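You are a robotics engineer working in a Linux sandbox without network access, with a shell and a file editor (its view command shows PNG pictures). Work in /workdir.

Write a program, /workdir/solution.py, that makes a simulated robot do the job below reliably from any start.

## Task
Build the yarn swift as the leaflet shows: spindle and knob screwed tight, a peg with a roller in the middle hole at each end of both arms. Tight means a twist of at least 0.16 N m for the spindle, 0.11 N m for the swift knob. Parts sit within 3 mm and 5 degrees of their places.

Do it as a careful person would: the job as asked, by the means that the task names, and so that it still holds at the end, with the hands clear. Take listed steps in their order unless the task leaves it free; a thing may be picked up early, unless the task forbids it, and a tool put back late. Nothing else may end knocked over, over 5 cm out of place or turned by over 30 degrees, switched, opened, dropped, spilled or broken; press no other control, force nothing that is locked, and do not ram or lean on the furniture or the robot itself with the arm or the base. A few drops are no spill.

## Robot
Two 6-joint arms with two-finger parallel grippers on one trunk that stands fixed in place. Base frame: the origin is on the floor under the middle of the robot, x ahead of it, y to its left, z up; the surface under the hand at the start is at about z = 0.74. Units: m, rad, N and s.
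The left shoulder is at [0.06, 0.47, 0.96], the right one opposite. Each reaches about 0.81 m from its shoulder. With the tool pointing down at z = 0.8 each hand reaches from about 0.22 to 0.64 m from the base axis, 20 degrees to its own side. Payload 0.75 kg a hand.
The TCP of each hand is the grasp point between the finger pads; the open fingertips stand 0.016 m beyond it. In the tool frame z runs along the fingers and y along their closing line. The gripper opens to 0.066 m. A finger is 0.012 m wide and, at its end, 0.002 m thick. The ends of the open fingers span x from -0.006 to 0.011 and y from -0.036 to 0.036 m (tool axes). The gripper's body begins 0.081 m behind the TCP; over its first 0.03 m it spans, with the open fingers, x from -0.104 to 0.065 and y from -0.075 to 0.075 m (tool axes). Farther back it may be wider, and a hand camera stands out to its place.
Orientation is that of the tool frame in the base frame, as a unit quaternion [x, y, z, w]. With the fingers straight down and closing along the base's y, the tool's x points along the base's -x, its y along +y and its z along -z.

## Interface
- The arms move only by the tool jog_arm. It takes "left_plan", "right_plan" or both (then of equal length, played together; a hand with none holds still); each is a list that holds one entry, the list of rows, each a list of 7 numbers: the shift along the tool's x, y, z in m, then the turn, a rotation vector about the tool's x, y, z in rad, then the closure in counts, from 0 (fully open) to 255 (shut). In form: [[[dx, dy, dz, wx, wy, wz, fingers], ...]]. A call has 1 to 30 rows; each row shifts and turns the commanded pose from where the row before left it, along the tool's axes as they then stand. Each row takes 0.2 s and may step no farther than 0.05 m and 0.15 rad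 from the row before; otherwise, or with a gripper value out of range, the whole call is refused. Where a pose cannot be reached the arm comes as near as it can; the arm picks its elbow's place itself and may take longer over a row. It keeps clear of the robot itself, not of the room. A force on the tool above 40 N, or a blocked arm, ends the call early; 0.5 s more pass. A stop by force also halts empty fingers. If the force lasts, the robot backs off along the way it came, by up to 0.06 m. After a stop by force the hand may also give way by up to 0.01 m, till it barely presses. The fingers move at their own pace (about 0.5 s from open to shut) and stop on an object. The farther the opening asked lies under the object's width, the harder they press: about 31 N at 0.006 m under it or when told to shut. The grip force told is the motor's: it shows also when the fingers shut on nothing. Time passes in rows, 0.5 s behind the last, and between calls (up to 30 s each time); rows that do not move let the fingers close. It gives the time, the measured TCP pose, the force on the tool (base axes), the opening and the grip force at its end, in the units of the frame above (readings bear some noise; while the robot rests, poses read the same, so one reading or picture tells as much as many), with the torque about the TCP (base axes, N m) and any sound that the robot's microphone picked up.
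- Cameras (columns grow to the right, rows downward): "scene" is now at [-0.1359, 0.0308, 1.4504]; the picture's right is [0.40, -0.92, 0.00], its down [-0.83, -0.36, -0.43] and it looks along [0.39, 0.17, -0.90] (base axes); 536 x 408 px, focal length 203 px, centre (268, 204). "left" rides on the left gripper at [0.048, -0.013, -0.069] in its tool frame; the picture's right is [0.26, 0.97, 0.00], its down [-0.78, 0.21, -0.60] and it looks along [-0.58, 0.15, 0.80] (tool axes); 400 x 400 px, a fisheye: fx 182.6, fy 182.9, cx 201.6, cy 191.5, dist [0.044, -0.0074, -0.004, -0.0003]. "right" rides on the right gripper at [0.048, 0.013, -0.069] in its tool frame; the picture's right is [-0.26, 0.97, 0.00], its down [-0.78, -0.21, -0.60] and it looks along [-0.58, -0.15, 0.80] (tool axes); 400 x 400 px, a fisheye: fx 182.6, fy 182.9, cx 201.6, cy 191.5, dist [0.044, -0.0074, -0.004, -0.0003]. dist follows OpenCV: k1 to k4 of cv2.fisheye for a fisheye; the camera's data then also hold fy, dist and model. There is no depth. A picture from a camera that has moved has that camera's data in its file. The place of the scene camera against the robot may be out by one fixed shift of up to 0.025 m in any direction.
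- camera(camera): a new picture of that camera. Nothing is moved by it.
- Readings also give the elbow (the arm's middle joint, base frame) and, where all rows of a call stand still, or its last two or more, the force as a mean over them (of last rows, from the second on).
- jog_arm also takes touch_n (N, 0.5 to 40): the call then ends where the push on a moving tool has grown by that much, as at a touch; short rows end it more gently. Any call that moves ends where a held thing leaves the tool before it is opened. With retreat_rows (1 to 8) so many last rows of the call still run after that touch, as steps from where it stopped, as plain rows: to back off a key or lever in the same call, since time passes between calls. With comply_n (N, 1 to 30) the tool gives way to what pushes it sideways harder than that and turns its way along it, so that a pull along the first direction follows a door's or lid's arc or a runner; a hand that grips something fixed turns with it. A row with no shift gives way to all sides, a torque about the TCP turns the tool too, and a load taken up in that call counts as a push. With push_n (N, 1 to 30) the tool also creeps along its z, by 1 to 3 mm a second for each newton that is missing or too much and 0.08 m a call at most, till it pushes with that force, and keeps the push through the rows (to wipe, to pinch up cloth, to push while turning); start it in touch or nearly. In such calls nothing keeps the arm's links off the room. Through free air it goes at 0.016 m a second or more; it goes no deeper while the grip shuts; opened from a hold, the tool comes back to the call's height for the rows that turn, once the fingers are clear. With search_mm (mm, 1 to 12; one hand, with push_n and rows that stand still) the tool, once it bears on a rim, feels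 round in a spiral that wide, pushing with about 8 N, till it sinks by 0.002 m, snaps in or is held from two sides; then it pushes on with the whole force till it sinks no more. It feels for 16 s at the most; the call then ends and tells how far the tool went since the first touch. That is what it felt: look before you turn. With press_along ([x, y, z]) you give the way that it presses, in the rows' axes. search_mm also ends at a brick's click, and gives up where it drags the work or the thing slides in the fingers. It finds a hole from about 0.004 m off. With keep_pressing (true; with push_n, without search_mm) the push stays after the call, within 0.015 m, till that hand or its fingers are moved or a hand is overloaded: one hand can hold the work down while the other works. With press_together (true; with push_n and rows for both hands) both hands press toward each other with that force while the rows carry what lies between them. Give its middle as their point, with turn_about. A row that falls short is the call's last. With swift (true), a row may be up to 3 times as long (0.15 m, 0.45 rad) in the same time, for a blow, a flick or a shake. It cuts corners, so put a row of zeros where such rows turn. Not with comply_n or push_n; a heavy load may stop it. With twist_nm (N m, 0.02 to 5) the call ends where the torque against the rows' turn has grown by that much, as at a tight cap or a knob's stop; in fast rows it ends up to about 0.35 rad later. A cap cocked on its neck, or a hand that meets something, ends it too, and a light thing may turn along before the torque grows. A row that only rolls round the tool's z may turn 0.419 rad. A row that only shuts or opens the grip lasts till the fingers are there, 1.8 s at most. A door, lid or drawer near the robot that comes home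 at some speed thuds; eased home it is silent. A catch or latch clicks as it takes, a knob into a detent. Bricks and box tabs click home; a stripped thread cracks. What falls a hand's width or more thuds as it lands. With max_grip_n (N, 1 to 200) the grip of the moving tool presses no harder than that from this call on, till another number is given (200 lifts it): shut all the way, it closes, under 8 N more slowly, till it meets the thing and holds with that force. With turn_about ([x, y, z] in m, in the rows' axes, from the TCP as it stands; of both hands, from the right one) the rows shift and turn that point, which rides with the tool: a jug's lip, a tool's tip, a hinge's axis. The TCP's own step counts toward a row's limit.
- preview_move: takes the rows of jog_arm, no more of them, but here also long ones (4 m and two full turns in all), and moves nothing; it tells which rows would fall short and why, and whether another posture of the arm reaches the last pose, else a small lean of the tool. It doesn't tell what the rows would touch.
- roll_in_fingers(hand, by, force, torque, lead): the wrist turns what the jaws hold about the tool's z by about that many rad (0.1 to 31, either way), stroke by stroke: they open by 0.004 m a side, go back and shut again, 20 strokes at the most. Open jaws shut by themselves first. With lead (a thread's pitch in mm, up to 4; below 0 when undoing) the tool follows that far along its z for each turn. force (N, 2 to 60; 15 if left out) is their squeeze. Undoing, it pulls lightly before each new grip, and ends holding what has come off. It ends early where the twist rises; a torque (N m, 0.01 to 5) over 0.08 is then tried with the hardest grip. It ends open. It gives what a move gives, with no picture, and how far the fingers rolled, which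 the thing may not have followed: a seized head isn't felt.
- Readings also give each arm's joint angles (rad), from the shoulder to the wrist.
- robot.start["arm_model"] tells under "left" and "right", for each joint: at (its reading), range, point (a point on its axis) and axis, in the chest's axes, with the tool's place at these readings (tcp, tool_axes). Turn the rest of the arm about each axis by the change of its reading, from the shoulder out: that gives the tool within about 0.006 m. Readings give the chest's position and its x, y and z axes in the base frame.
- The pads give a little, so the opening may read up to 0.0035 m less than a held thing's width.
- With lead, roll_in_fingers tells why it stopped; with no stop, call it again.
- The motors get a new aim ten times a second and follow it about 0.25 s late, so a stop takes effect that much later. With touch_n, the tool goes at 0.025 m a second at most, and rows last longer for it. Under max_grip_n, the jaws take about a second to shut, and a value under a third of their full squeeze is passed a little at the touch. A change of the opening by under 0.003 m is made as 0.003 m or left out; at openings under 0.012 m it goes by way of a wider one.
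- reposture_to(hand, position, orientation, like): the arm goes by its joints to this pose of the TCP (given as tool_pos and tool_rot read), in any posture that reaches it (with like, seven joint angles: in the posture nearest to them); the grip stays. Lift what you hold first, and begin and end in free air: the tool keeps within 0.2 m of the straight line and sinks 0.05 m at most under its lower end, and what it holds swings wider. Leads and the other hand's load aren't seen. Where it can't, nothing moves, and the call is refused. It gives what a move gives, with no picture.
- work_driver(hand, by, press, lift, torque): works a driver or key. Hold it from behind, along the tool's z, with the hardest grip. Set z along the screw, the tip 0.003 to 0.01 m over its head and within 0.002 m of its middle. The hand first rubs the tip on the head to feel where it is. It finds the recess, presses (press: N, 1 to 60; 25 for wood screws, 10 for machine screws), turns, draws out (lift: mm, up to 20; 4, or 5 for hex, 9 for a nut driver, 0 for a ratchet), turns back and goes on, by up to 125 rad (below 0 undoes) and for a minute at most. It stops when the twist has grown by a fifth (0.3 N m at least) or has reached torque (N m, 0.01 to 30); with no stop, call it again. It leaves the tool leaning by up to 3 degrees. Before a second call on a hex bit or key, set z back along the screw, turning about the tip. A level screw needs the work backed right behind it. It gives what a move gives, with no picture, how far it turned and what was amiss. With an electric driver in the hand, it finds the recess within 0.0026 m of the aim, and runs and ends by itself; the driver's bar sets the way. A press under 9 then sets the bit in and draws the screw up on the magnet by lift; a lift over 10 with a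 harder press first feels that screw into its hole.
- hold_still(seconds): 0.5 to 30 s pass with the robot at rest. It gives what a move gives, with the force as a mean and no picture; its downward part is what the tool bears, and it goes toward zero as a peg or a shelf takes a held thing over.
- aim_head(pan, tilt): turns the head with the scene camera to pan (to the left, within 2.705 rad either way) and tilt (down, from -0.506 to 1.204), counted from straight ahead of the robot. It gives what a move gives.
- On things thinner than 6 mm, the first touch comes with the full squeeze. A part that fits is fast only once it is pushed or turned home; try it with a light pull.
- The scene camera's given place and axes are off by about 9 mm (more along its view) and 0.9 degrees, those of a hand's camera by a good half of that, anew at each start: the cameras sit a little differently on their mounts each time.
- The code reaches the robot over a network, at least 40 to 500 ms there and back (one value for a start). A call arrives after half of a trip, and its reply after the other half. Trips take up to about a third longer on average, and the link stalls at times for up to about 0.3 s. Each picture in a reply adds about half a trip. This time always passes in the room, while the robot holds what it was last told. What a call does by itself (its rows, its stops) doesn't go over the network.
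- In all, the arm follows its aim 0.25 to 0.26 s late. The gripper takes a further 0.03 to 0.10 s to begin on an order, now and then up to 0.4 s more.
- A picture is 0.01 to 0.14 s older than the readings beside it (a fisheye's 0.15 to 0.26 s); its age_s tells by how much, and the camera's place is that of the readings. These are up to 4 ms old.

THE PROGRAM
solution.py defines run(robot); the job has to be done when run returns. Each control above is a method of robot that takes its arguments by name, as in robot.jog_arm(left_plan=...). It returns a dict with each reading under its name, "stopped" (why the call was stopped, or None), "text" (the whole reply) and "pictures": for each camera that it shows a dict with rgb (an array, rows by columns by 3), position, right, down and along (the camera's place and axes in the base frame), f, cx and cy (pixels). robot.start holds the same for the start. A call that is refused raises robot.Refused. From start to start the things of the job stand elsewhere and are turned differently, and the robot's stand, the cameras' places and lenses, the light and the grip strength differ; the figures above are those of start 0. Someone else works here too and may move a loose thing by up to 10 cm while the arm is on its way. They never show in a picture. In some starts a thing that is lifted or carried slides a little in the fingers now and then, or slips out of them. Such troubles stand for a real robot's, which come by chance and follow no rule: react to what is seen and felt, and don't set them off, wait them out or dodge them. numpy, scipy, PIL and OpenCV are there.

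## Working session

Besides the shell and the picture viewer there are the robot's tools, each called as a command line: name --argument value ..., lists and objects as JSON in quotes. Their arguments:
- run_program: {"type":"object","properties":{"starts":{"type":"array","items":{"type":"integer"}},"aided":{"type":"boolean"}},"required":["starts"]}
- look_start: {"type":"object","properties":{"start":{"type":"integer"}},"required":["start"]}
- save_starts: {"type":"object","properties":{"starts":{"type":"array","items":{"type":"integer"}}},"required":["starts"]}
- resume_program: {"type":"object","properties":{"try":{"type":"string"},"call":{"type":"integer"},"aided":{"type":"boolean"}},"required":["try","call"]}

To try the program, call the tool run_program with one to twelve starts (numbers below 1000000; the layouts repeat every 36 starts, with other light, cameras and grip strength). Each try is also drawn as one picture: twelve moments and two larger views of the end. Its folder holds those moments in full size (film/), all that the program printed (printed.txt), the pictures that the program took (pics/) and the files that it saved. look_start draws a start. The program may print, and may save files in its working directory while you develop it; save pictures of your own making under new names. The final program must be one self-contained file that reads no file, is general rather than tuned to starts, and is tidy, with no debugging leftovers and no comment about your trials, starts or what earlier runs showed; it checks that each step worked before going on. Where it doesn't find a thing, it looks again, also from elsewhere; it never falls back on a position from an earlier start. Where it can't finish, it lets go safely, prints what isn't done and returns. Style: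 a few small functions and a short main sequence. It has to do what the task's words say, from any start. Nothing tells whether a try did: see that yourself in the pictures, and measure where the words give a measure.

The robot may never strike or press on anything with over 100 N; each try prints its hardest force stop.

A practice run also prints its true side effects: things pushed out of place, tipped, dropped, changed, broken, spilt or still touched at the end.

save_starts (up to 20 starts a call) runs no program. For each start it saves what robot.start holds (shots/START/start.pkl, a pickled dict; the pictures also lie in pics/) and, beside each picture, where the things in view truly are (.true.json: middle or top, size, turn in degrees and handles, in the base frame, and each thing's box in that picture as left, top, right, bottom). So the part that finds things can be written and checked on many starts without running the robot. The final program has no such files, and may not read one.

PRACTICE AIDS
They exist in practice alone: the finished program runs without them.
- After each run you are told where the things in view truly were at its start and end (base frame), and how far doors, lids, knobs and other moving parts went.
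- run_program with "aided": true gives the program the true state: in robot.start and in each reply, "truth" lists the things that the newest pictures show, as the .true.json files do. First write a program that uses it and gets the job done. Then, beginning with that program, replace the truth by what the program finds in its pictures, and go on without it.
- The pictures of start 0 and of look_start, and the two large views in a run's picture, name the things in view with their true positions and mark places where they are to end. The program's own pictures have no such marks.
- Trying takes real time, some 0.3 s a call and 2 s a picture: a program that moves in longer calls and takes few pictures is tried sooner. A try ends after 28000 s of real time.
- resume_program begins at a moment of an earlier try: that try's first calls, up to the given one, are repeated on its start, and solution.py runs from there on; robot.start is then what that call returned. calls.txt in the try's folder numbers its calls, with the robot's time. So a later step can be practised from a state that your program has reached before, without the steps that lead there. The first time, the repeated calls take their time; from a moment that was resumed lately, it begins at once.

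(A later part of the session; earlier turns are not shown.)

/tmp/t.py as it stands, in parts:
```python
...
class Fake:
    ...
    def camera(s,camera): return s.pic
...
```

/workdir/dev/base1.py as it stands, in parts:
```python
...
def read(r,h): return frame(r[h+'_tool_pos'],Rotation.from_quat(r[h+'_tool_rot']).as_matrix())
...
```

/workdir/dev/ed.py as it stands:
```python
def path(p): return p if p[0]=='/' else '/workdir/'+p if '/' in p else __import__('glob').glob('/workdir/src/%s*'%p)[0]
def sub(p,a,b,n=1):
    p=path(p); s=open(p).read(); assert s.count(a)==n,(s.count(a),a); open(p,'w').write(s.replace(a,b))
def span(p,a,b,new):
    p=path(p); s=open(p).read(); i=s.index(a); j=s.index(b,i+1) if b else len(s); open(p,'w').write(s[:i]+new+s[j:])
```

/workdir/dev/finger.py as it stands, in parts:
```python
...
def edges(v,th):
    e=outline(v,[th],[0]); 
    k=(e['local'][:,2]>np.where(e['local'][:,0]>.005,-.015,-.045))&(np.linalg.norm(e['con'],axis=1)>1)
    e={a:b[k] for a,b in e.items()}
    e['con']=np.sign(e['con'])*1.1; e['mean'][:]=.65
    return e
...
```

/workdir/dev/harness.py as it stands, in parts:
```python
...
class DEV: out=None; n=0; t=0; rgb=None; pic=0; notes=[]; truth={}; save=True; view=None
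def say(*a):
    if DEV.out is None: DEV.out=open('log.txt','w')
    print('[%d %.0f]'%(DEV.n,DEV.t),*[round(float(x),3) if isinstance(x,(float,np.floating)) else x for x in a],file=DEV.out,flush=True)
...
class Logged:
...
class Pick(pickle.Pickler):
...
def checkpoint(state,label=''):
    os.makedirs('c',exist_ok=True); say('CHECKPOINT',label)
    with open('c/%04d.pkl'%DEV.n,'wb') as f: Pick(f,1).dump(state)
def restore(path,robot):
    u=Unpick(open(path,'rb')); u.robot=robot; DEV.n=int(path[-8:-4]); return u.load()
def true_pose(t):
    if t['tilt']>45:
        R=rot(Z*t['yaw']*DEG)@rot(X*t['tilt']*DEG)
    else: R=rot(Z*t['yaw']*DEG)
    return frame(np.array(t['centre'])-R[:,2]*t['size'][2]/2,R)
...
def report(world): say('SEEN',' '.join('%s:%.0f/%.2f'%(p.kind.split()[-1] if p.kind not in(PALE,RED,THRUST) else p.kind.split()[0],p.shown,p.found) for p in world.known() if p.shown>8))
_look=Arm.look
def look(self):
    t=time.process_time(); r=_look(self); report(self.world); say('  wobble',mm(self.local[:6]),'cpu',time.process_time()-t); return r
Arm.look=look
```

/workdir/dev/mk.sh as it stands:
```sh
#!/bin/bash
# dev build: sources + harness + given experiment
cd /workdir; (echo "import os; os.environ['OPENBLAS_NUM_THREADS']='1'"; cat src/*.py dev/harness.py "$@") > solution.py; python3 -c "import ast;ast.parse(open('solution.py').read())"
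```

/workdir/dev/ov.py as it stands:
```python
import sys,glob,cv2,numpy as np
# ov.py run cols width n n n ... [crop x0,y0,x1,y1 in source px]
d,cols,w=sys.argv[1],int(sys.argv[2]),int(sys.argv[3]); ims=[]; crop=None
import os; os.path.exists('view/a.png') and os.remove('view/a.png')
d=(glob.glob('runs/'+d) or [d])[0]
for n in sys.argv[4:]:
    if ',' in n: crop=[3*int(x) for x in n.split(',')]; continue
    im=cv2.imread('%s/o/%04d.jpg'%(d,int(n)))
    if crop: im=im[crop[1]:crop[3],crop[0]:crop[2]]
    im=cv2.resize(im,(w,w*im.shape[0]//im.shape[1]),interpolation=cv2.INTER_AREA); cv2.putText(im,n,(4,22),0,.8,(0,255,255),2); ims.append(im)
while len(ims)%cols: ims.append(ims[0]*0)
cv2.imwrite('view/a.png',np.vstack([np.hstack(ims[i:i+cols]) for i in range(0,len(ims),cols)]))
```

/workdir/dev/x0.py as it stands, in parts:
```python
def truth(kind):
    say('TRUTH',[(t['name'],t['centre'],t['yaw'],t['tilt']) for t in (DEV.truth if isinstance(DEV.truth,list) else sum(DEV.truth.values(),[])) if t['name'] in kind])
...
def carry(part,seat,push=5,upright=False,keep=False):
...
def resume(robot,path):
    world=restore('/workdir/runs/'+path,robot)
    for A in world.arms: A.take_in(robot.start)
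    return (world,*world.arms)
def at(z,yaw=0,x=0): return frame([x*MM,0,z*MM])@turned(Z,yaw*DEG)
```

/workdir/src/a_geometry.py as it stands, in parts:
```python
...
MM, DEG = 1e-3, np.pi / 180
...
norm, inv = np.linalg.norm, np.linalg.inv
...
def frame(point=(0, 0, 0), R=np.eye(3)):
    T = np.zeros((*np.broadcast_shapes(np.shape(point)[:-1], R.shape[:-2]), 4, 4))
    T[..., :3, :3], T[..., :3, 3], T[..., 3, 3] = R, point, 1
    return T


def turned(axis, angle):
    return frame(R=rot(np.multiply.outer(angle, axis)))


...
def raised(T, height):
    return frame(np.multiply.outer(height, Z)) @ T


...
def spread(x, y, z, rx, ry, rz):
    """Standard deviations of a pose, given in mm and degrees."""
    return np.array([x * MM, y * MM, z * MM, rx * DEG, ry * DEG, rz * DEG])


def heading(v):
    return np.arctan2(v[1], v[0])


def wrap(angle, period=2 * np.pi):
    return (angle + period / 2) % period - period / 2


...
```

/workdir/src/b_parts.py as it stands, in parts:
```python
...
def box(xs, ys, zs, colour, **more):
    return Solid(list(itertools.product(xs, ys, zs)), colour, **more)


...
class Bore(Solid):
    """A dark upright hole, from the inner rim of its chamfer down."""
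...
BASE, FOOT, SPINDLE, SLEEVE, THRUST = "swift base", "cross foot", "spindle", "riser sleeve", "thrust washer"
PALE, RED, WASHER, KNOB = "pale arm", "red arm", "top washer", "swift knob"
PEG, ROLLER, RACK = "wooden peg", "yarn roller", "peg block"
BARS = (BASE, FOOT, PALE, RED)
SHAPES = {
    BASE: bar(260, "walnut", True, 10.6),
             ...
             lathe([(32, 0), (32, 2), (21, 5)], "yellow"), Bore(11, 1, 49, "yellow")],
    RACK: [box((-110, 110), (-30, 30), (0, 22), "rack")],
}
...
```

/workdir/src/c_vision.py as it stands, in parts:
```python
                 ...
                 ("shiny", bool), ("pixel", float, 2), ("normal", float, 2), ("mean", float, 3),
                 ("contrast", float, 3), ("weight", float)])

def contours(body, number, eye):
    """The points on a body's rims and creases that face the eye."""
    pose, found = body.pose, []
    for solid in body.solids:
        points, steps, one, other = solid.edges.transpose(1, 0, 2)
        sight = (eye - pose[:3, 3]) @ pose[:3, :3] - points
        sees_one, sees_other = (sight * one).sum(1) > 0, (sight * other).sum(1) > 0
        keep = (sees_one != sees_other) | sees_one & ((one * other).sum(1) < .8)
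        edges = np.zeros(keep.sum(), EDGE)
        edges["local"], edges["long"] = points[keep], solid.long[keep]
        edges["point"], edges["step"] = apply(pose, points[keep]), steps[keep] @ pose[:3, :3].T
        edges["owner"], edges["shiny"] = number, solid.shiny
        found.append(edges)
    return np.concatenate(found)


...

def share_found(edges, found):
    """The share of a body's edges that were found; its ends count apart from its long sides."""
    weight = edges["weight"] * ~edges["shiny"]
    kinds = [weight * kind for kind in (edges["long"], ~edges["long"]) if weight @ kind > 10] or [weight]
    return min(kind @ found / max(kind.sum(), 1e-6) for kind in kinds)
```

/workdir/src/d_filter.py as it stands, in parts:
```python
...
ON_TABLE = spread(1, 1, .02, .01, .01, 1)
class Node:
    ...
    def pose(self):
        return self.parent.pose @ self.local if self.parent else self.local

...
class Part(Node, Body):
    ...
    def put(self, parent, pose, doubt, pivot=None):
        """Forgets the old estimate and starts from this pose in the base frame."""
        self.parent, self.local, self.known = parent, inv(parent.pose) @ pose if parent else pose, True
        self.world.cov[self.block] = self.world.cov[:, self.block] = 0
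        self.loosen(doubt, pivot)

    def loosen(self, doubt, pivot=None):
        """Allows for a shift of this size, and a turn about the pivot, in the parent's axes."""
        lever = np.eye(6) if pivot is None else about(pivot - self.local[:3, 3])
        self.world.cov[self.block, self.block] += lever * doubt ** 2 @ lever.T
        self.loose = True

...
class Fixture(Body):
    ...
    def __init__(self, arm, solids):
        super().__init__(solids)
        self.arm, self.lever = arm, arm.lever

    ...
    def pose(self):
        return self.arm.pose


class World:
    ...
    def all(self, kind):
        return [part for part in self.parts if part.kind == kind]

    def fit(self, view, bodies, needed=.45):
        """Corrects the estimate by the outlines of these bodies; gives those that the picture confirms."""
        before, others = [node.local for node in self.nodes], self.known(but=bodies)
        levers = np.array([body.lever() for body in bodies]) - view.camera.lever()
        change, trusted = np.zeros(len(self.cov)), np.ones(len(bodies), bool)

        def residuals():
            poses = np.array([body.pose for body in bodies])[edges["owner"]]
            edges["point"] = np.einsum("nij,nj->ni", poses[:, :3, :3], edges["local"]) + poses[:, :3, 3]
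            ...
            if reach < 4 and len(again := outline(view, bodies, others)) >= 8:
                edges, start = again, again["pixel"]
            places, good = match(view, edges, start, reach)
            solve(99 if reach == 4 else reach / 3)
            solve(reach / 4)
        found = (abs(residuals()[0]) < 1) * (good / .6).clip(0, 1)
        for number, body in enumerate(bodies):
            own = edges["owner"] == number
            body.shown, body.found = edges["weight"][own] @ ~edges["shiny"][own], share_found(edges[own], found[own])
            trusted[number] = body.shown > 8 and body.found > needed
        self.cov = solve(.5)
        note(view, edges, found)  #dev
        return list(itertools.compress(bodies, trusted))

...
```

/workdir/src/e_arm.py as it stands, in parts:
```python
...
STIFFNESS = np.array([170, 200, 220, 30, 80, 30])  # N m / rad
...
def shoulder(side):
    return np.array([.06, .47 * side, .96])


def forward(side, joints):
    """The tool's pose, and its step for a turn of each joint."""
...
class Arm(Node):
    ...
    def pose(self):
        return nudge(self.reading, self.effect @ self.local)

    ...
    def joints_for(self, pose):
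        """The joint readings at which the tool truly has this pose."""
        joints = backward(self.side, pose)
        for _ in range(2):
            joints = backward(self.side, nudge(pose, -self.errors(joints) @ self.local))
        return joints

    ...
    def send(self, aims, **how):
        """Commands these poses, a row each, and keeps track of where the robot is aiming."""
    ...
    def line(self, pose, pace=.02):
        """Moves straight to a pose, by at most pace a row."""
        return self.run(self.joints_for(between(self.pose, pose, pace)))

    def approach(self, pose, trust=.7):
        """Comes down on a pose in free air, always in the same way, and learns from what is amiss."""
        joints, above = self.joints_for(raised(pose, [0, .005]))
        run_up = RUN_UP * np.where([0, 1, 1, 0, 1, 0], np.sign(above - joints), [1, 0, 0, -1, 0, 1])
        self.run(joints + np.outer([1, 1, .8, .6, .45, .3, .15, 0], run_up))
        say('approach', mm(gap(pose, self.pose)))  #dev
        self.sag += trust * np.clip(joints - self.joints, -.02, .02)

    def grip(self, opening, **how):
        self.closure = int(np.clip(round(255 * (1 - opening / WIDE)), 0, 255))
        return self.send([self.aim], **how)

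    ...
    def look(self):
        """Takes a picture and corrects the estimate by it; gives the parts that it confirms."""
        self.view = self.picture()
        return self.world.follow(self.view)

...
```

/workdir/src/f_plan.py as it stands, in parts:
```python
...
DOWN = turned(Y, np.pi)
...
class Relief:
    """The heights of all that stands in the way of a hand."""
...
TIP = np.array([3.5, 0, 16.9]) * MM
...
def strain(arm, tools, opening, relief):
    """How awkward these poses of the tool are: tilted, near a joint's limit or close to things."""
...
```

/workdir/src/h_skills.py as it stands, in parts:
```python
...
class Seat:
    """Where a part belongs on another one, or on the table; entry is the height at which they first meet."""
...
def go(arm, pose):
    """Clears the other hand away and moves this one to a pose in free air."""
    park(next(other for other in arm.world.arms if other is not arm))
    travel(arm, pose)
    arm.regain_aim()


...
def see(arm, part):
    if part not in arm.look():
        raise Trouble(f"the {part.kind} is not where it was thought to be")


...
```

```bash
cd /workdir && W=260 dev/lg 24 7 'approach\|hold_still' | head -150
```

```text
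[542 1113] CALL jog_arm {'max_grip_n': 200} None 
[543 1113] SEEN base:11/0.60 foot:208/0.63 pale:234/0.86 red:360/0.48 knob:127/0.38
[552 1132] T [0.08, 0.09, 0.0, 0.06, 0.0, 0.03] F [-0.2 -0.5  2.1] tip [380.5 238.1 836. ] q5 146.73 open 32.8 33.1
[552 1132] TRUTH [('swift base', [0.38, 0.238, 0.75], -53.0, 0), ('swift knob', [0.38, 0.238, 0.844], 109.0, 0)]
[553 1140] CALL jog_arm {'twist_nm': 0.1} None 
[554 1143] CALL jog_arm {'twist_nm': 0.1} None 
[562 1158] T [0.25, 0.25, 0.22, 0.2, 0.19, 0.18] F [ 2.8 -3.6 -1.2] tip [380.9 239.7 834.9] q5 -153.514 open 30.4 33.5
[562 1158] TRUTH [('swift base', [0.38, 0.239, 0.75], 172.0, 0), ('swift knob', [0.38, 0.239, 0.844], -164.0, 0)]
[570 1174] T [0.23, 0.2, 0.18, 0.21, 0.22, 0.18] F [ 2.9 -2.3 -2.9] tip [380.9 239.8 834.9] q5 -156.557 open 30.2 32.9
[570 1174] TRUTH [('swift base', [0.381, 0.239, 0.75], 169.0, 0), ('swift knob', [0.381, 0.239, 0.844], -168.0, 0)]
[578 1189] T [0.21, 0.22, 0.21, 0.16, 0.14, 0.16] F [ 2.8 -2.5 -2.7] tip [381.  240.  834.9] q5 -160.076 open 30.2 32.5
[578 1189] TRUTH [('swift base', [0.381, 0.239, 0.75], 165.0, 0), ('swift knob', [0.381, 0.239, 0.844], -171.0, 0)]
[586 1204] T [0.2, 0.2, 0.18, 0.15, 0.17, 0.17] F [ 0.9 -2.2 -1.4] tip [380.9 240.4 834.7] q5 -164.149 open 30.2 32.9
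[586 1204] TRUTH [('swift base', [0.381, 0.24, 0.75], 161.0, 0), ('swift knob', [0.381, 0.24, 0.844], -175.0, 0)]
[594 1220] T [0.23, 0.21, 0.22, 0.2, 0.18, 0.17] F [ 2.3 -2.1 -2.4] tip [381.1 240.7 834.8] q5 -167.514 open 30.2 32.8
[594 1220] TRUTH [('swift base', [0.381, 0.24, 0.75], 158.0, 0), ('swift knob', [0.381, 0.24, 0.844], -179.0, 0)]
[602 1235] T [0.25, 0.22, 0.16, 0.17, 0.09, 0.14] F [-0.2 -0.5 -3.7] tip [380.6 241.2 834.7] q5 -170.864 open 30.2 32.5
[602 1235] TRUTH [('swift base', [0.38, 0.24, 0.75], 154.0, 0), ('swift knob', [0.38, 0.241, 0.844], 178.0, 0)]
[610 1250] T [0.24, 0.19, 0.19, 0.16, 0.16, 0.14] F [ 1.9 -0.9 -3.1] tip [380.2 241.8 834.8] q5 -174.116 open 30.2 33.2
[610 1250] TRUTH [('swift base', [0.38, 0.241, 0.75], 151.0, 0), ('swift knob', [0.38, 0.241, 0.844], 175.0, 0)]
[618 1266] T [0.23, 0.2, 0.22, 0.19, 0.19, 0.17] F [ 2.4 -1.8 -1.8] tip [380.2 241.5 834.9] q5 -174.444 open 30.2 32.8
[618 1266] TRUTH [('swift base', [0.38, 0.241, 0.75], 150.0, 0), ('swift knob', [0.38, 0.241, 0.844], 174.0, 0)]
[626 1282] T [0.01, 0.01, 0.05, 0.04, 0.03, 0.05] F [ 1.7 -1.4 -1.5] tip [379.5 240.4 834.9] q5 -175.291 open 50.2 0.0
[626 1282] TRUTH [('swift base', [0.38, 0.241, 0.75], 150.0, 0), ('swift knob', [0.38, 0.241, 0.844], 174.0, 0)]
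[628 1283] SEEN base:204/0.59 foot:117/0.89 pale:253/0.77 red:361/0.53 knob:85/0.38
[628 1283] CHECKPOINT 
```

```bash
cd /workdir && cat >> dev/x0.py <<'E'
def turn_arms(arm,pale,angle):
    world=arm.world; hub=frame(pale.pose[:3,3])@turned(Z,heading(pale.pose[:3,0]))
    cages=(turned(Z,np.arange(4)*np.pi/2)[:,None]@frame([.075,0,.011])@turned(Z,[0,np.pi])@DOWN@frame(-TIP)).reshape(-1,4,4)
    arcs=hub@turned(Z,angle*np.sin(np.linspace(0,np.pi/2,int(abs(angle)/.06)+4)))@cages[:,None]
    relief=Relief(world); cost=strain(arm,arcs[:,0],.045,relief)+strain(arm,raised(arcs,.1),.045,relief).max(1); say(cost)
    arc=arcs[cost.argmin()]; local=inv(pale.pose)@arc[0]
    go(arm,raised(arc[0],.04)); arm.grip(.05); arm.look(); arm.approach(raised(pale.pose@local,.02),1); arm.line(pale.pose@local,.005); arm.grip(.031)
    arm.run(arm.joints_for(arc)); arm.grip(.05); arm.line(raised(arm.pose,.04),.01)
    pale.local=pale.local@turned(Z,angle); pale.loosen(spread(0,0,0,0,0,3)); arm.look(); truth([PALE,RED,BASE]); say('TURNED',heading(pale.local[:3,0])/DEG)
E
cat > /tmp/x.py <<'E'
def run(robot):
    robot=Logged(robot); world,L,R=resume(robot,'024_start7/c/0628.pkl'); P={p.kind:p for p in world.parts}; B=P[BASE]; K=P[KNOB]; A=P[PALE]
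    robot.camera(camera='scene'); T={t['name']:true_pose(t) for t in DEV.truth}; truth(BARS)
    B.put(None,T[BASE],ON_TABLE); P[FOOT].loosen(spread(0,0,0,0,0,1)); A.put(B,T[PALE],spread(.3,.3,.3,.2,.2,1)); P[RED].loosen(spread(0,0,0,0,0,1)); L.look(); L.look()
    turn_arms(L,A,-wrap(heading(A.local[:3,0]),np.pi/2)); checkpoint(world)
    for i,peg in enumerate(world.all(PEG)[:2]):
        if i: turn_arms(L,A,np.pi/2)
        seat=min((Seat(P[k],at(4,0,x),16) for k in(PALE,RED) for x in(150,-150)),key=lambda s:norm(s.pose[:3,3]-shoulder(-1)))
        carry(peg,seat,6); robot.camera(camera='scene'); truth([PEG,PALE])
    for peg,roller in zip(world.all(PEG)[:2],world.all(ROLLER)[2:]):
        carry(roller,Seat(peg,at(16),69),2); robot.camera(camera='scene'); truth([ROLLER,PALE])
E
dev/mk.sh dev/x0.py /tmp/x.py
```

```text
(no output)
```

resume_program --try "024_start7" --call 628 --aided true

```text
start 7: the program crashed; ended at 1316 s after 17 calls; force stops 0; side effects: none; picture: runs/025_start7/film.png
truly, at the start (base frame, m): swift base middle [0.579, 0.231, 0.75], turned -177.0 degrees; cross foot middle [0.561, 0.431, 0.75], turned -166.0 degrees; riser sleeve middle [0.294, -0.087, 0.75], turned 81.0 degrees; thrust washer middle [0.396, -0.009, 0.744], turned 87.0 degrees; pale arm middle [0.601, 0.584, 0.75], turned -5.0 degrees; red arm middle [0.543, 0.684, 0.75], turned -5.0 degrees; top washer middle [0.462, 0.03, 0.744], turned -128.0 degrees; wooden peg middle [0.549, -0.075, 0.786], turned -109.0 degrees; yarn roller middle [0.536, 0.133, 0.765], turned -127.0 degrees; wooden peg middle [0.533, -0.117, 0.786], turned -109.0 degrees; yarn roller middle [0.571, 0.05, 0.765], turned -63.0 degrees; wooden peg middle [0.518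, -0.16, 0.786], turned -109.0 degrees; yarn roller middle [0.433, -0.096, 0.765], turned -88.0 degrees; wooden peg middle [0.503, -0.202, 0.786], turned -109.0 degrees; yarn roller middle [0.355, -0.106, 0.765], turned -64.0 degrees; spindle middle [0.564, -0.033, 0.796], turned -109.0 degrees
truly, at the end (base frame, m): swift base middle [0.38, 0.241, 0.75], turned 150.0 degrees; cross foot middle [0.38, 0.241, 0.75], turned -118.0 degrees; riser sleeve middle [0.38, 0.241, 0.786], turned -38.0 degrees; thrust washer middle [0.38, 0.241, 0.8], turned -60.0 degrees; pale arm middle [0.38, 0.241, 0.814], turned 149.0 degrees; red arm middle [0.38, 0.241, 0.814], turned 57.0 degrees; top washer middle [0.38, 0.241, 0.828], turned -25.0 degrees; wooden peg middle [0.546, -0.072, 0.786], turned -108.0 degrees; yarn roller middle [0.537, 0.134, 0.765], turned -127.0 degrees; wooden peg middle [0.533, -0.114, 0.786], turned -108.0 degrees; yarn roller middle [0.571, 0.05, 0.765], turned -63.0 degrees; wooden peg middle [0.519, -0.157, 0.786], turned -108.0 degrees; yarn roller middle [0.433, -0.096, 0.765], turned -88.0 degrees; wooden peg middle [0.505, -0.2, 0.786], turned -108.0 degrees; yarn roller middle [0.355, -0.106, 0.765], turned -64.0 degrees; spindle middle [0.38, 0.241, 0.794], turned 105.0 degrees
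Traceback (most recent call last):
  File "solution.py", line 1145, in run
    carry(peg,seat,6); robot.camera(camera='scene'); truth([PEG,PALE])
    ~~~~~^^^^^^^^^^^^
  File "solution.py", line 1116, in carry
    take(arm,part,grasp); truth([part.kind]); s=seat if stop is None else Seat(None,stop)
    ~~~~^^^^^^^^^^^^^^^^
  File "solution.py", line 965, in take
    reach_for(arm, part, grasp)
    ~~~~~~~~~^^^^^^^^^^^^^^^^^^
  File "solution.py", line 951, in reach_for
    see(arm, part)
    ~~~^^^^^^^^^^^
  File "solution.py", line 943, in see
    raise Trouble(f"the {part.kind} is not where it was thought to be")
<run_path>.Trouble: the wooden peg is not where it was thought to be
```

```bash
cd /workdir && W=330 dev/lg 25 7 'approach\|hold_still\|SEEN' | head -150
```

```text
[629 1284] TRUTH [('swift base', [0.38, 0.241, 0.75], 150.0, 0), ('cross foot', [0.38, 0.241, 0.75], -118.0, 0), ('pale arm', [0.38, 0.241, 0.814], 139.0, 0), ('red arm', [0.38, 0.241, 0.814], 47.0, 0)]
[631 1284] [2000.     0.3    0.4    0.5    0.3 2000.     0.4    0.5]
[641 1305] TRUTH [('swift base', [0.38, 0.241, 0.75], 150.0, 0), ('pale arm', [0.38, 0.241, 0.814], 149.0, 0), ('red arm', [0.38, 0.241, 0.814], 57.0, 0)]
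[641 1305] TURNED -1.941
[641 1305] CHECKPOINT 
[641 1305] route wooden peg 1.124 stop 0 right pitch -28.0
  File "solution.py", line 951, in reach_for
    see(arm, part)
    ~~~^^^^^^^^^^^
  File "solution.py", line 943, in see
    raise Trouble(f"the {part.kind} is not where it was thought to be")
<run_path>.Trouble: the wooden peg is not where it was thought to be
```

```bash
cd /workdir && grep "SEEN" runs/025_start7/log.txt | tail -3; python3 dev/ov.py '025*' 2 800 641 645
```

```text
[634 1293] SEEN base:23/0.95 foot:166/0.71 pale:544/0.93 red:300/0.50 knob:87/0.29 roller:41/0.87 block:16/1.00 roller:69/0.97
[641 1305] SEEN base:72/0.42 foot:242/0.56 pale:529/0.91 red:317/0.54 knob:89/0.32 roller:69/0.65
[645 1315] SEEN base:26/1.00 peg:12/0.38 roller:38/0.89 block:129/0.89 peg:17/0.85 roller:89/0.90
```

View /workdir/view/a.png

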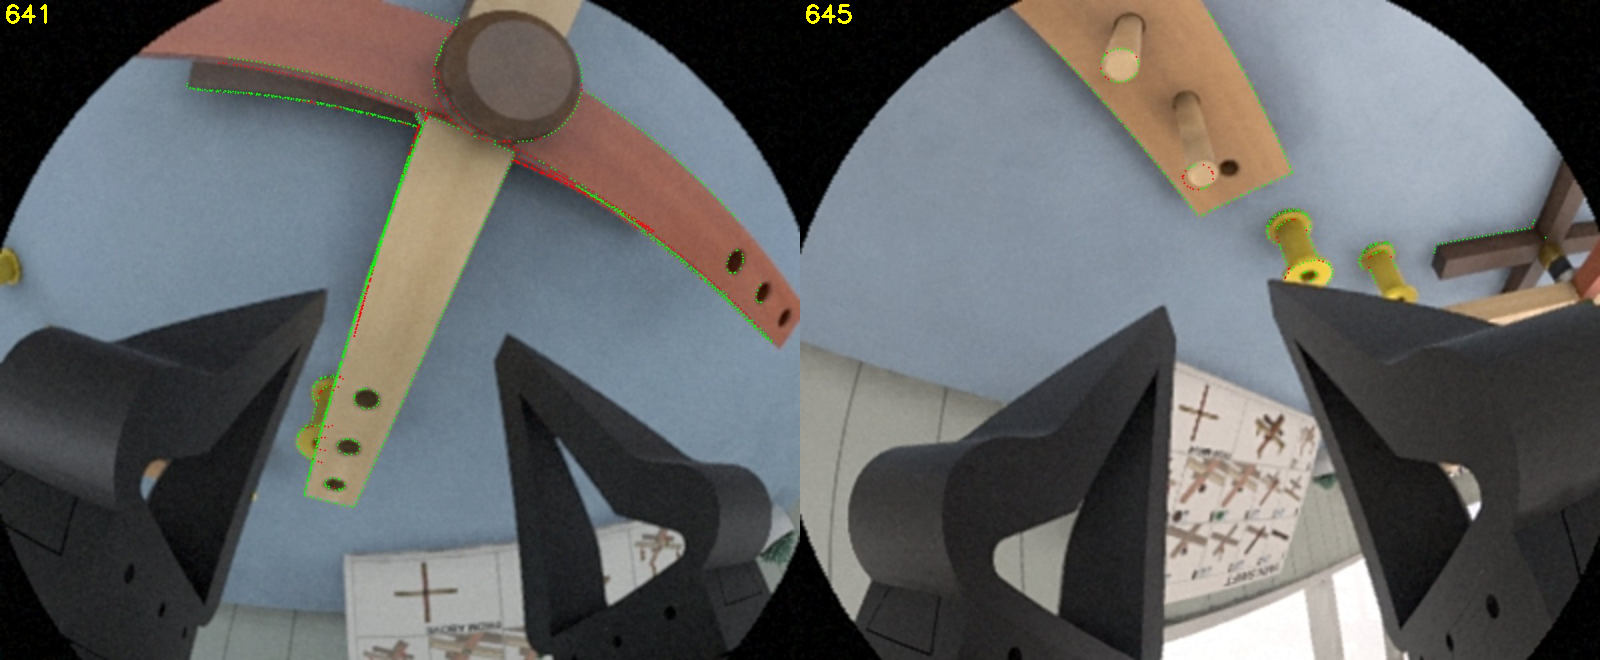

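```bash
cd /workdir && df -h . | tail -1; du -sh runs; python3 - <<'E'
exec(open('dev/ed.py').read())
sub('b','RACK: [box((-110, 110), (-30, 30), (0, 22), "rack")],','RACK: [box((-110, 110), (-30, 30), (0, 22), "rack"), *[Bore(10, 4, 21.5, "rack", x) for x in RACK_HOLES]],')
sub('b','SHAPES = {','RACK_HOLES = (-45, 0, 45, 90, -90)  # the last one is the spindle\'s\nSHAPES = {')
sub('c','("contrast", float, 3), ("weight", float)])','("contrast", float, 3), ("weight", float), ("crease", bool)])')
sub('c','''edges["local"], edges["long"] = points[keep], solid.long[keep]''','''edges["local"], edges["long"], edges["crease"] = points[keep], solid.long[keep], (sees_one & sees_other)[keep]''')
span('c','def share_found',None,'''def share_found(edges, found, ends_apart):
    """The share of a body's outline that was found; if asked, the lesser of those for its ends and its long sides."""
    weight = edges["weight"] * ~edges["shiny"] * ~edges["crease"]
    kinds = [weight * kind for kind in (edges["long"], ~edges["long"]) if ends_apart and weight @ kind > 10] or [weight]
    return min(kind @ found / max(kind.sum(), 1e-6) for kind in kinds)


''')
sub('d','''            body.shown, body.found = edges["weight"][own] @ ~edges["shiny"][own], share_found(edges[own], found[own])
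''','''            body.shown = edges["weight"][own] @ ~edges["shiny"][own]
            body.found = share_found(edges[own], found[own], body.parent is None)
''')
sub('d','needed=.45','needed=.35')
sub('d','''        self.arm, self.lever = arm, arm.lever''','''        self.parent, self.lever = arm, arm.lever''')
sub('d','return self.arm.pose','return self.parent.pose')
sub('h','''    if part not in arm.look():
''','''    seen = arm.look()
    if part not in seen and part.parent not in seen:
''')
sub('dev/harness.py','''    t=time.process_time(); r=_look(self); report(self.world);''','''    os.makedirs('c',exist_ok=True)
    with open('c/%04d.pkl'%DEV.n,'wb') as f: Pick(f,4).dump(self.world)
    t=time.process_time(); r=_look(self); report(self.world);''')
E
cat > /tmp/x.py <<'E'
def run(robot):
    robot=Logged(robot); world,L,R=resume(robot,'025_start7/c/0641.pkl'); P={p.kind:p for p in world.parts}; B=P[BASE]; K=P[KNOB]; A=P[PALE]
    robot.camera(camera='scene'); truth(BARS)
    for p,x in zip(world.all(PEG),RACK_HOLES): p.put(P[RACK],P[RACK].pose@at(4,0,x),spread(.2,.2,.2,.7,.7,0))
    P[RACK].loosen(2*ON_TABLE)
    for i,peg in enumerate(world.all(PEG)[:2]):
        if i: turn_arms(L,A,np.pi/2)
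        seat=min((Seat(P[k],at(4,0,x),16) for k in(PALE,RED) for x in(150,-150)),key=lambda s:norm(s.pose[:3,3]-shoulder(-1)))
        carry(peg,seat,6); robot.camera(camera='scene'); truth([PEG,PALE])
    for peg,roller in zip(world.all(PEG)[:2],world.all(ROLLER)[2:]):
        carry(roller,Seat(peg,at(16),69),2); robot.camera(camera='scene'); truth([ROLLER,PALE])
E
sed -i 's/Pick(f,4)/Pick(f,1)/' dev/harness.py; dev/mk.sh dev/x0.py /tmp/x.py
```

```text
/dev/vda        252G  1.9G   80G   3% /
365M	runs
```

resume_program --try "025_start7" --call 641 --aided true

```text
start 7: the program crashed; ended at 1464 s after 81 calls; force stops 0; side effects: none; picture: runs/026_start7/film.png
truly, at the start (base frame, m): swift base middle [0.579, 0.231, 0.75], turned -177.0 degrees; cross foot middle [0.561, 0.431, 0.75], turned -166.0 degrees; riser sleeve middle [0.294, -0.087, 0.75], turned 81.0 degrees; thrust washer middle [0.396, -0.009, 0.744], turned 87.0 degrees; pale arm middle [0.601, 0.584, 0.75], turned -5.0 degrees; red arm middle [0.543, 0.684, 0.75], turned -5.0 degrees; top washer middle [0.462, 0.03, 0.744], turned -128.0 degrees; wooden peg middle [0.549, -0.075, 0.786], turned -109.0 degrees; yarn roller middle [0.536, 0.133, 0.765], turned -127.0 degrees; wooden peg middle [0.533, -0.117, 0.786], turned -109.0 degrees; yarn roller middle [0.571, 0.05, 0.765], turned -63.0 degrees; wooden peg middle [0.518, -0.16, 0.786], turned -109.0 degrees; yarn roller middle [0.433, -0.096, 0.765], turned -88.0 degrees; wooden peg middle [0.503, -0.202, 0.786], turned -109.0 degrees; yarn roller middle [0.355, -0.106, 0.765], turned -64.0 degrees; spindle middle [0.564, -0.033, 0.796], turned -109.0 degrees
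truly, at the end (base frame, m): swift base middle [0.38, 0.241, 0.75], turned 151.0 degrees; cross foot middle [0.38, 0.241, 0.75], turned -119.0 degrees; pale arm middle [0.38, 0.241, 0.814], turned -122.0 degrees; red arm middle [0.38, 0.241, 0.814], turned 148.0 degrees; wooden peg middle [0.505, 0.165, 0.86], turned -17.0 degrees; yarn roller middle [0.537, 0.134, 0.765], turned -127.0 degrees; wooden peg middle [0.303, 0.118, 0.862], turned -76.0 degrees; yarn roller middle [0.571, 0.05, 0.765], turned -63.0 degrees; wooden peg middle [0.515, -0.16, 0.786], turned -107.0 degrees; yarn roller middle [0.479, -0.013, 0.765], turned -88.0 degrees; wooden peg middle [0.502, -0.203, 0.786], turned -107.0 degrees; yarn roller middle [0.355, -0.106, 0.765], turned -64.0 degrees; peg block middle [0.528, -0.117, 0.751], turned -107.0 degrees
Traceback (most recent call last):
  File "solution.py", line 1152, in run
    carry(roller,Seat(peg,at(16),69),2); robot.camera(camera='scene'); truth([ROLLER,PALE])
    ~~~~~^^^^^^^^^^^^^^^^^^^^^^^^^^^^^^
  File "solution.py", line 1121, in carry
    take(arm,part,grasp); truth([part.kind]); s=seat if stop is None else Seat(None,stop)
    ~~~~^^^^^^^^^^^^^^^^
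  File "solution.py", line 968, in take
    reach_for(arm, part, grasp)
    ~~~~~~~~~^^^^^^^^^^^^^^^^^^
  File "solution.py", line 957, in reach_for
    see(arm, part)
    ~~~^^^^^^^^^^^
  File "solution.py", line 946, in see
    raise Trouble(f"the {part.kind} is not where it was thought to be")
<run_path>.Trouble: the yarn roller is not where it was thought to be
```

```bash
cd /workdir && W=330 dev/lg 26 7 'approach\|hold_still\|CHECK' | head -150
```

```text
[642 1306] TRUTH [('swift base', [0.38, 0.241, 0.75], 150.0, 0), ('cross foot', [0.38, 0.241, 0.75], -118.0, 0), ('pale arm', [0.38, 0.241, 0.814], 149.0, 0), ('red arm', [0.38, 0.241, 0.814], 57.0, 0)]
[642 1306] route wooden peg 1.278 stop 0 right pitch -28.0
[646 1316] SEEN foot:24/1.00 peg:13/1.00 roller:13/1.00 block:124/0.78 peg:17/1.00 roller:93/0.98
[649 1321] SEEN peg:22/0.91 block:142/0.86 peg:20/0.75 roller:78/0.94
[650 1325] at grasp [-2.2 -0.3 -1.6]
[651 1326] at grasp [-2.5 -1.2 -2.3]
[652 1327] at grasp [-2.4 -0.5 -2.5]
[653 1328] at grasp [-1.2 -0.6 -1.4]
[654 1329] GRIP wooden peg 8.4
[656 1332] SEEN peg:39/0.50 block:168/0.86 peg:21/0.58
[656 1332] TRUTH [('wooden peg', [0.544, -0.072, 0.819], -107.0, 0), ('wooden peg', [0.531, -0.116, 0.786], -107.0, 0), ('wooden peg', [0.517, -0.159, 0.786], -107.0, 0), ('wooden peg', [0.504, -0.202, 0.786], -107.0, 0)]
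[658 1336] SEEN base:181/0.80 foot:37/0.97 pale:89/0.93 red:188/0.96 peg:74/0.76 roller:89/0.83 roller:70/0.96
[658 1336] LINE UP [-4.1 -1.6 49.7 -1.2  0.2  1. ]
[660 1340] SEEN base:172/0.98 foot:42/0.99 pale:15/0.95 red:188/0.96 peg:71/0.74 roller:82/0.87 roller:63/0.89
[660 1340] LINE UP [-1.3 -0.4 25.9 -0.2  0.2  0.2]
[662 1343] SEEN base:171/0.98 foot:45/0.95 pale:9/0.86 red:359/0.94 peg:69/0.73 roller:88/0.85 roller:58/0.90
[662 1343] LINE UP [ 0.6  0.5 21.6  0.3  0.1  0.2]
[664 1346] SEEN base:161/1.00 foot:45/0.94 red:352/0.95 peg:69/0.70 roller:79/0.88 roller:66/0.88
[664 1346] LINE UP [ 0.5 -0.5 19.7  0.   0.  -0. ]
[664 1346] TRUTH [('swift base', [0.38, 0.241, 0.75], 150.0, 0), ('wooden peg', [0.3, 0.113, 0.87], -108.0, 2), ('wooden peg', [0.531, -0.116, 0.786], -107.0, 0), ('wooden peg', [0.517, -0.159, 0.786], -107.0, 0), ('wooden peg', [0.504, -0.202, 0.786], -107.0, 0)]
[665 1349] sink 0 11.102 [ 1.1 -0.5 11.1 -0.1 -0.1 -0.1] [-0.2  0.6  2.1]
[666 1350] sink 0 2.581 [ 0.8 -1.   2.6 -0.3  0.  -0. ] [-1.6 -3.7  1.9]
[667 1352] sink 0 1.359 [ 0.1  0.   1.4 -0.1  0.1  0.1] [ 0.6 -1.   2.9]
[668 1358] sink 1 -7.074 [-0.5 -1.6 -7.  -1.1  0.3  0.1] [-0.7 -1.8  5.5]
[669 1359] pushed -7.596 [-1.  -0.6 -7.5 -0.5  0.5 -0.2] [0.4 1.  6.8]
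[669 1359] SUNK True
[673 1363] SEEN base:167/0.82 foot:46/0.94 pale:85/0.69 red:355/0.90 knob:35/0.75 peg:55/0.72 roller:83/0.75 roller:76/0.91
[673 1363] PLACED wooden peg [-0.9 -0.9 -7.5 -0.1  1.4 14.8]
[673 1363] TRUTH [('swift base', [0.38, 0.241, 0.75], 151.0, 0), ('wooden peg', [0.301, 0.119, 0.86], -109.0, 6), ('wooden peg', [0.531, -0.116, 0.786], -107.0, 0), ('wooden peg', [0.517, -0.159, 0.786], -107.0, 0), ('wooden peg', [0.504, -0.202, 0.786], -107.0, 0)]
[674 1363] TRUTH [('pale arm', [0.38, 0.241, 0.814], 147.0, 0), ('wooden peg', [0.301, 0.119, 0.86], -109.0, 6)]
[674 1363] [2000.     0.4    1.  1001.     0.4 2000.  1001.     1.1]
[678 1374] SEEN foot:192/0.57 pale:524/0.97 red:282/0.29 knob:88/0.37 roller:32/0.94 roller:57/0.93
[685 1391] SEEN base:190/0.50 pale:253/0.99 red:262/0.39 knob:80/0.22
[685 1391] TRUTH [('swift base', [0.38, 0.241, 0.75], 151.0, 0), ('pale arm', [0.38, 0.241, 0.814], -122.0, 0), ('red arm', [0.38, 0.241, 0.814], 147.0, 0)]
[685 1391] TURNED 87.55
[685 1391] route wooden peg 1.008 stop 0 right pitch -20.0
[689 1402] SEEN block:276/0.97 peg:13/0.68 roller:40/0.44 peg:16/0.93
[692 1407] SEEN block:165/0.91 peg:27/0.81 peg:26/0.84
[693 1410] at grasp [-0.8  0.1  0. ]
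[694 1412] GRIP wooden peg 8.7
[696 1414] SEEN block:204/0.89 peg:37/0.40 peg:29/0.59
[696 1414] TRUTH [('wooden peg', [0.502, 0.161, 0.86], -19.0, 6), ('wooden peg', [0.529, -0.118, 0.82], -106.0, 1), ('wooden peg', [0.515, -0.16, 0.786], -107.0, 0), ('wooden peg', [0.502, -0.203, 0.786], -107.0, 0)]
[698 1419] SEEN base:82/1.00 foot:15/0.91 pale:172/0.99 roller:77/0.89 peg:65/0.69 roller:86/0.91
[698 1419] LINE UP [-6.5 -2.7 47.4 -1.5 -0.3  0.4]
[700 1422] SEEN base:62/1.00 foot:33/0.95 pale:186/0.96 roller:58/0.91 peg:58/0.60 roller:86/0.94
[700 1422] LINE UP [-0.7 -2.  25.2 -0.5  0.2 -0. ]
[702 1426] SEEN base:54/1.00 foot:32/0.96 pale:179/0.97 knob:13/0.75 roller:53/0.85 peg:62/0.49 roller:81/0.88
[702 1426] LINE UP [-0.7 -2.2 18.8 -1.9  0.5  0.2]
[704 1429] SEEN base:72/0.99 foot:30/0.97 pale:188/0.98 roller:61/0.85 peg:62/0.64 roller:81/0.94
[704 1429] LINE UP [ 0.2  2.6 21.1  1.4 -0.3 -0.4]
[706 1432] SEEN base:64/1.00 foot:27/0.98 pale:188/0.97 knob:9/0.87 roller:51/0.91 peg:60/0.60 roller:86/0.89
[706 1432] LINE UP [-0.6  0.6 20.9  0.1 -0.2 -0.3]
[706 1432] TRUTH [('swift base', [0.38, 0.241, 0.75], 151.0, 0), ('wooden peg', [0.502, 0.161, 0.86], -19.0, 6), ('wooden peg', [0.299, 0.113, 0.871], -77.0, 1)]
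[707 1435] sink 0 9.633 [ 0.3 -0.3  9.6 -0.1  0.3  0. ] [-0.1  2.3  2.8]
[708 1436] sink 0 2.611 [ 0.3 -0.3  2.6 -0.2  0.3  0.1] [0.1 0.7 3.3]
[709 1438] sink 0 0.006 [ 0.5 -0.2  0.  -0.2  0.2  0.1] [0.2 3.4 5.3]
[710 1439] pushed -4.517 [ 0.5 -0.9 -4.5 -0.4  0.2  0.1] [ 0.1 -0.9  7.6]
[710 1439] SUNK True
[714 1444] SEEN base:114/0.92 foot:28/0.92 pale:220/0.93 red:60/0.86 knob:40/0.96 roller:78/0.87 peg:47/0.69 roller:85/0.95
[714 1444] PLACED wooden peg [-0.   0.  -3.2 -1.3  1.6 45.1]
[714 1444] TRUTH [('swift base', [0.38, 0.241, 0.75], 151.0, 0), ('wooden peg', [0.505, 0.165, 0.86], -17.0, 6), ('wooden peg', [0.303, 0.118, 0.862], -76.0, 7)]
[715 1444] TRUTH [('pale arm', [0.38, 0.241, 0.814], -122.0, 0), ('wooden peg', [0.505, 0.165, 0.86], -17.0, 6), ('wooden peg', [0.303, 0.118, 0.862], -76.0, 7)]
[715 1444] route yarn roller 1.549 stop 0 left pitch -28.0
[719 1457] SEEN block:337/0.97 peg:47/0.79 roller:189/0.83 peg:44/0.97 roller:95/0.85
[722 1463] SEEN block:314/0.81 peg:52/0.99 roller:211/0.00 peg:50/0.79 roller:138/0.79
  File "solution.py", line 957, in reach_for
    see(arm, part)
    ~~~^^^^^^^^^^^
  File "solution.py", line 946, in see
    raise Trouble(f"the {part.kind} is not where it was thought to be")
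<run_path>.Trouble: the yarn roller is not where it was thought to be
```

```bash
cd /workdir && cat > /tmp/x.py <<'E'
def run(robot):
    robot=Logged(robot); world,L,R=resume(robot,'026_start7/c/0706.pkl'); P={p.kind:p for p in world.parts}; B=P[BASE]; K=P[KNOB]; A=P[PALE]
    robot.camera(camera='scene'); T=R.pose; peg=R.load
    def show(): say('dz',(R.pose[2,3]-T[2,3])*1000,R.force,[(t['name'][:3],t['centre'],t['tilt']) for t in DEV.truth if t['name'] in(BASE,PALE,RED,KNOB) or t['name']==PEG and t['centre'][0]<.4])
    for d in range(3,25,3):
        R.line(raised(T,-d*MM),.002); show()
    for f in (4,8,12,16,20,24,28,32,36,40):
        R.run(R.joints_for(np.array([raised(T,-24*MM)]*3)) ,f) if f==4 else R.send([forward(-1,R.joints_for(raised(T,-24*MM))+R.sag+R.lead-forward(-1,R.joints)[1][2]*f/STIFFNESS)[0]]*2); show()
        if R.force[2]>26: break
    R.line(raised(T,-12*MM),.003); show(); R.grip(.03); show(); R.look(); R.line(raised(T,.03),.01); R.look(); show(); checkpoint(world)
E
dev/mk.sh dev/x0.py /tmp/x.py
```

```text
(no output)
```

resume_program --try "026_start7" --call 706 --aided true

```text
start 7: the program crashed; ended at 1462 s after 20 calls; force stops 0; side effects: swift lower is still touched; picture: runs/027_start7/film.png
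truly, at the start (base frame, m): swift base middle [0.579, 0.231, 0.75], turned -177.0 degrees; cross foot middle [0.561, 0.431, 0.75], turned -166.0 degrees; riser sleeve middle [0.294, -0.087, 0.75], turned 81.0 degrees; thrust washer middle [0.396, -0.009, 0.744], turned 87.0 degrees; pale arm middle [0.601, 0.584, 0.75], turned -5.0 degrees; red arm middle [0.543, 0.684, 0.75], turned -5.0 degrees; top washer middle [0.462, 0.03, 0.744], turned -128.0 degrees; wooden peg middle [0.549, -0.075, 0.786], turned -109.0 degrees; yarn roller middle [0.536, 0.133, 0.765], turned -127.0 degrees; wooden peg middle [0.533, -0.117, 0.786], turned -109.0 degrees; yarn roller middle [0.571, 0.05, 0.765], turned -63.0 degrees; wooden peg middle [0.518, -0.16, 0.786], turned -109.0 degrees; yarn roller middle [0.433, -0.096, 0.765], turned -88.0 degrees; wooden peg middle [0.503, -0.202, 0.786], turned -109.0 degrees; yarn roller middle [0.355, -0.106, 0.765], turned -64.0 degrees; spindle middle [0.564, -0.033, 0.796], turned -109.0 degrees
truly, at the end (base frame, m): swift base middle [0.38, 0.241, 0.75], turned 151.0 degrees; cross foot middle [0.381, 0.242, 0.75], turned -119.0 degrees; pale arm middle [0.38, 0.24, 0.815], turned -124.0 degrees; red arm middle [0.38, 0.24, 0.815], turned 146.0 degrees; wooden peg middle [0.5, 0.156, 0.859], turned -20.0 degrees; yarn roller middle [0.537, 0.134, 0.765], turned -127.0 degrees; wooden peg middle [0.296, 0.114, 0.84], turned -75.0 degrees; yarn roller middle [0.571, 0.05, 0.765], turned -63.0 degrees; wooden peg middle [0.515, -0.16, 0.786], turned -107.0 degrees; yarn roller middle [0.433, -0.096, 0.765], turned -88.0 degrees; wooden peg middle [0.502, -0.203, 0.786], turned -107.0 degrees; yarn roller middle [0.355, -0.106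, 0.765], turned -64.0 degrees; swift knob middle [0.379, 0.24, 0.844], turned 175.0 degrees; peg block middle [0.528, -0.117, 0.751], turned -107.0 degrees
Traceback (most recent call last):
  File "solution.py", line 1151, in run
    R.line(raised(T,-12*MM),.003); show(); R.grip(.03); show(); R.look(); R.line(raised(T,.03),.01); R.look(); show(); checkpoint(world)
    ~~~~~~^^^^^^^^^^^^^^^^^^^^^^^
  File "solution.py", line 690, in line
    return self.run(self.joints_for(between(self.pose, pose, pace)))
           ~~~~~~~~^^^^^^^^^^^^^^^^^^^^^^^^^^^^^^^^^^^^^^^^^^^^^^^^^
  File "solution.py", line 686, in run
    return self.send(aims[1:], **how)
           ~~~~~~~~~^^^^^^^^^^^^^^^^^
  File "solution.py", line 665, in send
    raise Trouble(reply["stopped"])
<run_path>.Trouble: stopped in row 7 (right hand): the held thing left the tool; the commanded pose is now the measured one
```

```bash
cd /workdir && W=330 dev/lg 27 7 'approach\|hold_still\|CHECK' | head -150;  python3 dev/ov.py '026*' 3 600 664 673 706
```

```text
[708 1435] dz -6.507 [-2.6 -4.9  0.6] [('swi', [0.38, 0.241, 0.75], 1), ('pal', [0.379, 0.24, 0.814], 2), ('red', [0.379, 0.24, 0.814], 2), ('woo', [0.3, 0.111, 0.861], 0), ('swi', [0.379, 0.239, 0.844], 1)]
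[709 1436] dz -6.383 [-1.8 -3.5 -0.1] [('swi', [0.38, 0.241, 0.75], 1), ('pal', [0.379, 0.24, 0.814], 2), ('red', [0.379, 0.24, 0.814], 1), ('woo', [0.3, 0.111, 0.861], 1), ('swi', [0.379, 0.24, 0.844], 1)]
[710 1438] dz -5.952 [1.6 3.9 0.9] [('swi', [0.38, 0.241, 0.75], 0), ('pal', [0.38, 0.241, 0.814], 1), ('red', [0.38, 0.241, 0.814], 1), ('woo', [0.301, 0.112, 0.861], 1), ('swi', [0.38, 0.241, 0.844], 0)]
[711 1439] dz -8.89 [1.8 4.8 1.4] [('swi', [0.38, 0.241, 0.75], 0), ('pal', [0.38, 0.241, 0.815], 3), ('red', [0.38, 0.241, 0.815], 2), ('woo', [0.299, 0.113, 0.858], 1), ('swi', [0.38, 0.241, 0.844], 0)]
[712 1441] dz -10.458 [0.1 0.  2.2] [('swi', [0.38, 0.241, 0.75], 0), ('pal', [0.38, 0.241, 0.815], 3), ('red', [0.38, 0.241, 0.815], 3), ('woo', [0.3, 0.113, 0.856], 1), ('swi', [0.38, 0.241, 0.844], 0)]
[713 1443] dz -15.005 [-1.1 -2.7  3.7] [('swi', [0.38, 0.241, 0.75], 1), ('pal', [0.379, 0.239, 0.815], 5), ('red', [0.379, 0.24, 0.815], 5), ('woo', [0.3, 0.112, 0.852], 0), ('swi', [0.379, 0.239, 0.844], 1)]
[714 1444] dz -17.07 [-2.6 -4.9  4.7] [('swi', [0.38, 0.241, 0.75], 1), ('pal', [0.379, 0.239, 0.815], 6), ('red', [0.379, 0.239, 0.815], 5), ('woo', [0.3, 0.112, 0.85], 0), ('swi', [0.379, 0.239, 0.844], 2)]
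[715 1446] dz -17.624 [-0.5 -1.8  4.1] [('swi', [0.38, 0.241, 0.75], 2), ('pal', [0.379, 0.239, 0.815], 6), ('red', [0.379, 0.239, 0.815], 6), ('woo', [0.3, 0.113, 0.849], 2), ('swi', [0.379, 0.239, 0.844], 2)]
[716 1448] dz -21.453 [ 0.1 -0.2  7.7] [('swi', [0.38, 0.241, 0.75], 2), ('pal', [0.379, 0.239, 0.815], 7), ('red', [0.379, 0.239, 0.816], 6), ('woo', [0.299, 0.113, 0.845], 2), ('swi', [0.378, 0.238, 0.844], 2)]
[717 1449] dz -26.784 [ 0.  -2.   9.7] [('swi', [0.38, 0.241, 0.751], 2), ('pal', [0.378, 0.238, 0.816], 8), ('red', [0.379, 0.238, 0.816], 8), ('woo', [0.299, 0.113, 0.84], 1), ('swi', [0.378, 0.237, 0.844], 3)]
[718 1450] dz -28.993 [ 0.5  1.1 15.8] [('swi', [0.38, 0.241, 0.751], 3), ('pal', [0.378, 0.238, 0.816], 9), ('red', [0.379, 0.238, 0.816], 8), ('woo', [0.298, 0.112, 0.839], 1), ('swi', [0.378, 0.237, 0.844], 3)]
[719 1451] dz -45.673 [-1.   0.1 11.2] [('swi', [0.38, 0.241, 0.751], 2), ('pal', [0.378, 0.238, 0.816], 9), ('red', [0.379, 0.238, 0.816], 8), ('woo', [0.296, 0.109, 0.829], 8), ('swi', [0.378, 0.237, 0.844], 3)]
[720 1453] dz -48.347 [-0.2  2.  14.1] [('swi', [0.38, 0.241, 0.751], 3), ('pal', [0.378, 0.238, 0.816], 9), ('red', [0.379, 0.238, 0.816], 9), ('woo', [0.296, 0.108, 0.828], 9), ('swi', [0.378, 0.237, 0.844], 3)]
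[721 1454] dz -57.257 [ 1.8  3.3 15.2] [('swi', [0.38, 0.241, 0.751], 3), ('pal', [0.378, 0.238, 0.816], 9), ('red', [0.378, 0.238, 0.816], 9), ('woo', [0.296, 0.107, 0.827], 10), ('swi', [0.378, 0.237, 0.844], 3)]
[722 1455] dz -69.135 [ 0.2  2.1 13.5] [('swi', [0.38, 0.24, 0.751], 3), ('pal', [0.378, 0.237, 0.816], 9), ('red', [0.378, 0.238, 0.816], 9), ('woo', [0.296, 0.106, 0.827], 11), ('swi', [0.377, 0.236, 0.844], 3)]
[723 1456] dz -78.682 [-0.8 -1.9 16.3] [('swi', [0.38, 0.241, 0.751], 3), ('pal', [0.379, 0.238, 0.816], 9), ('red', [0.379, 0.238, 0.816], 9), ('woo', [0.295, 0.11, 0.828], 7), ('swi', [0.378, 0.237, 0.844], 3)]
[724 1458] dz -80.425 [-1.9 -2.4 20.1] [('swi', [0.38, 0.241, 0.751], 3), ('pal', [0.379, 0.238, 0.816], 10), ('red', [0.379, 0.238, 0.816], 9), ('woo', [0.295, 0.11, 0.827], 8), ('swi', [0.378, 0.237, 0.844], 3)]
[725 1459] dz -81.726 [-2.9 -3.2 22.8] [('swi', [0.38, 0.241, 0.751], 3), ('pal', [0.379, 0.238, 0.816], 10), ('red', [0.379, 0.238, 0.816], 9), ('woo', [0.294, 0.111, 0.826], 8), ('swi', [0.378, 0.237, 0.844], 3)]
[726 1462] CALL jog_arm {} stopped in row 7 (right hand): the held thing left the tool; the commanded pose is now the measured one 
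  File "solution.py", line 686, in run
    return self.send(aims[1:], **how)
           ~~~~~~~~~^^^^^^^^^^^^^^^^^
  File "solution.py", line 665, in send
    raise Trouble(reply["stopped"])
<run_path>.Trouble: stopped in row 7 (right hand): the held thing left the tool; the commanded pose is now the measured one
```

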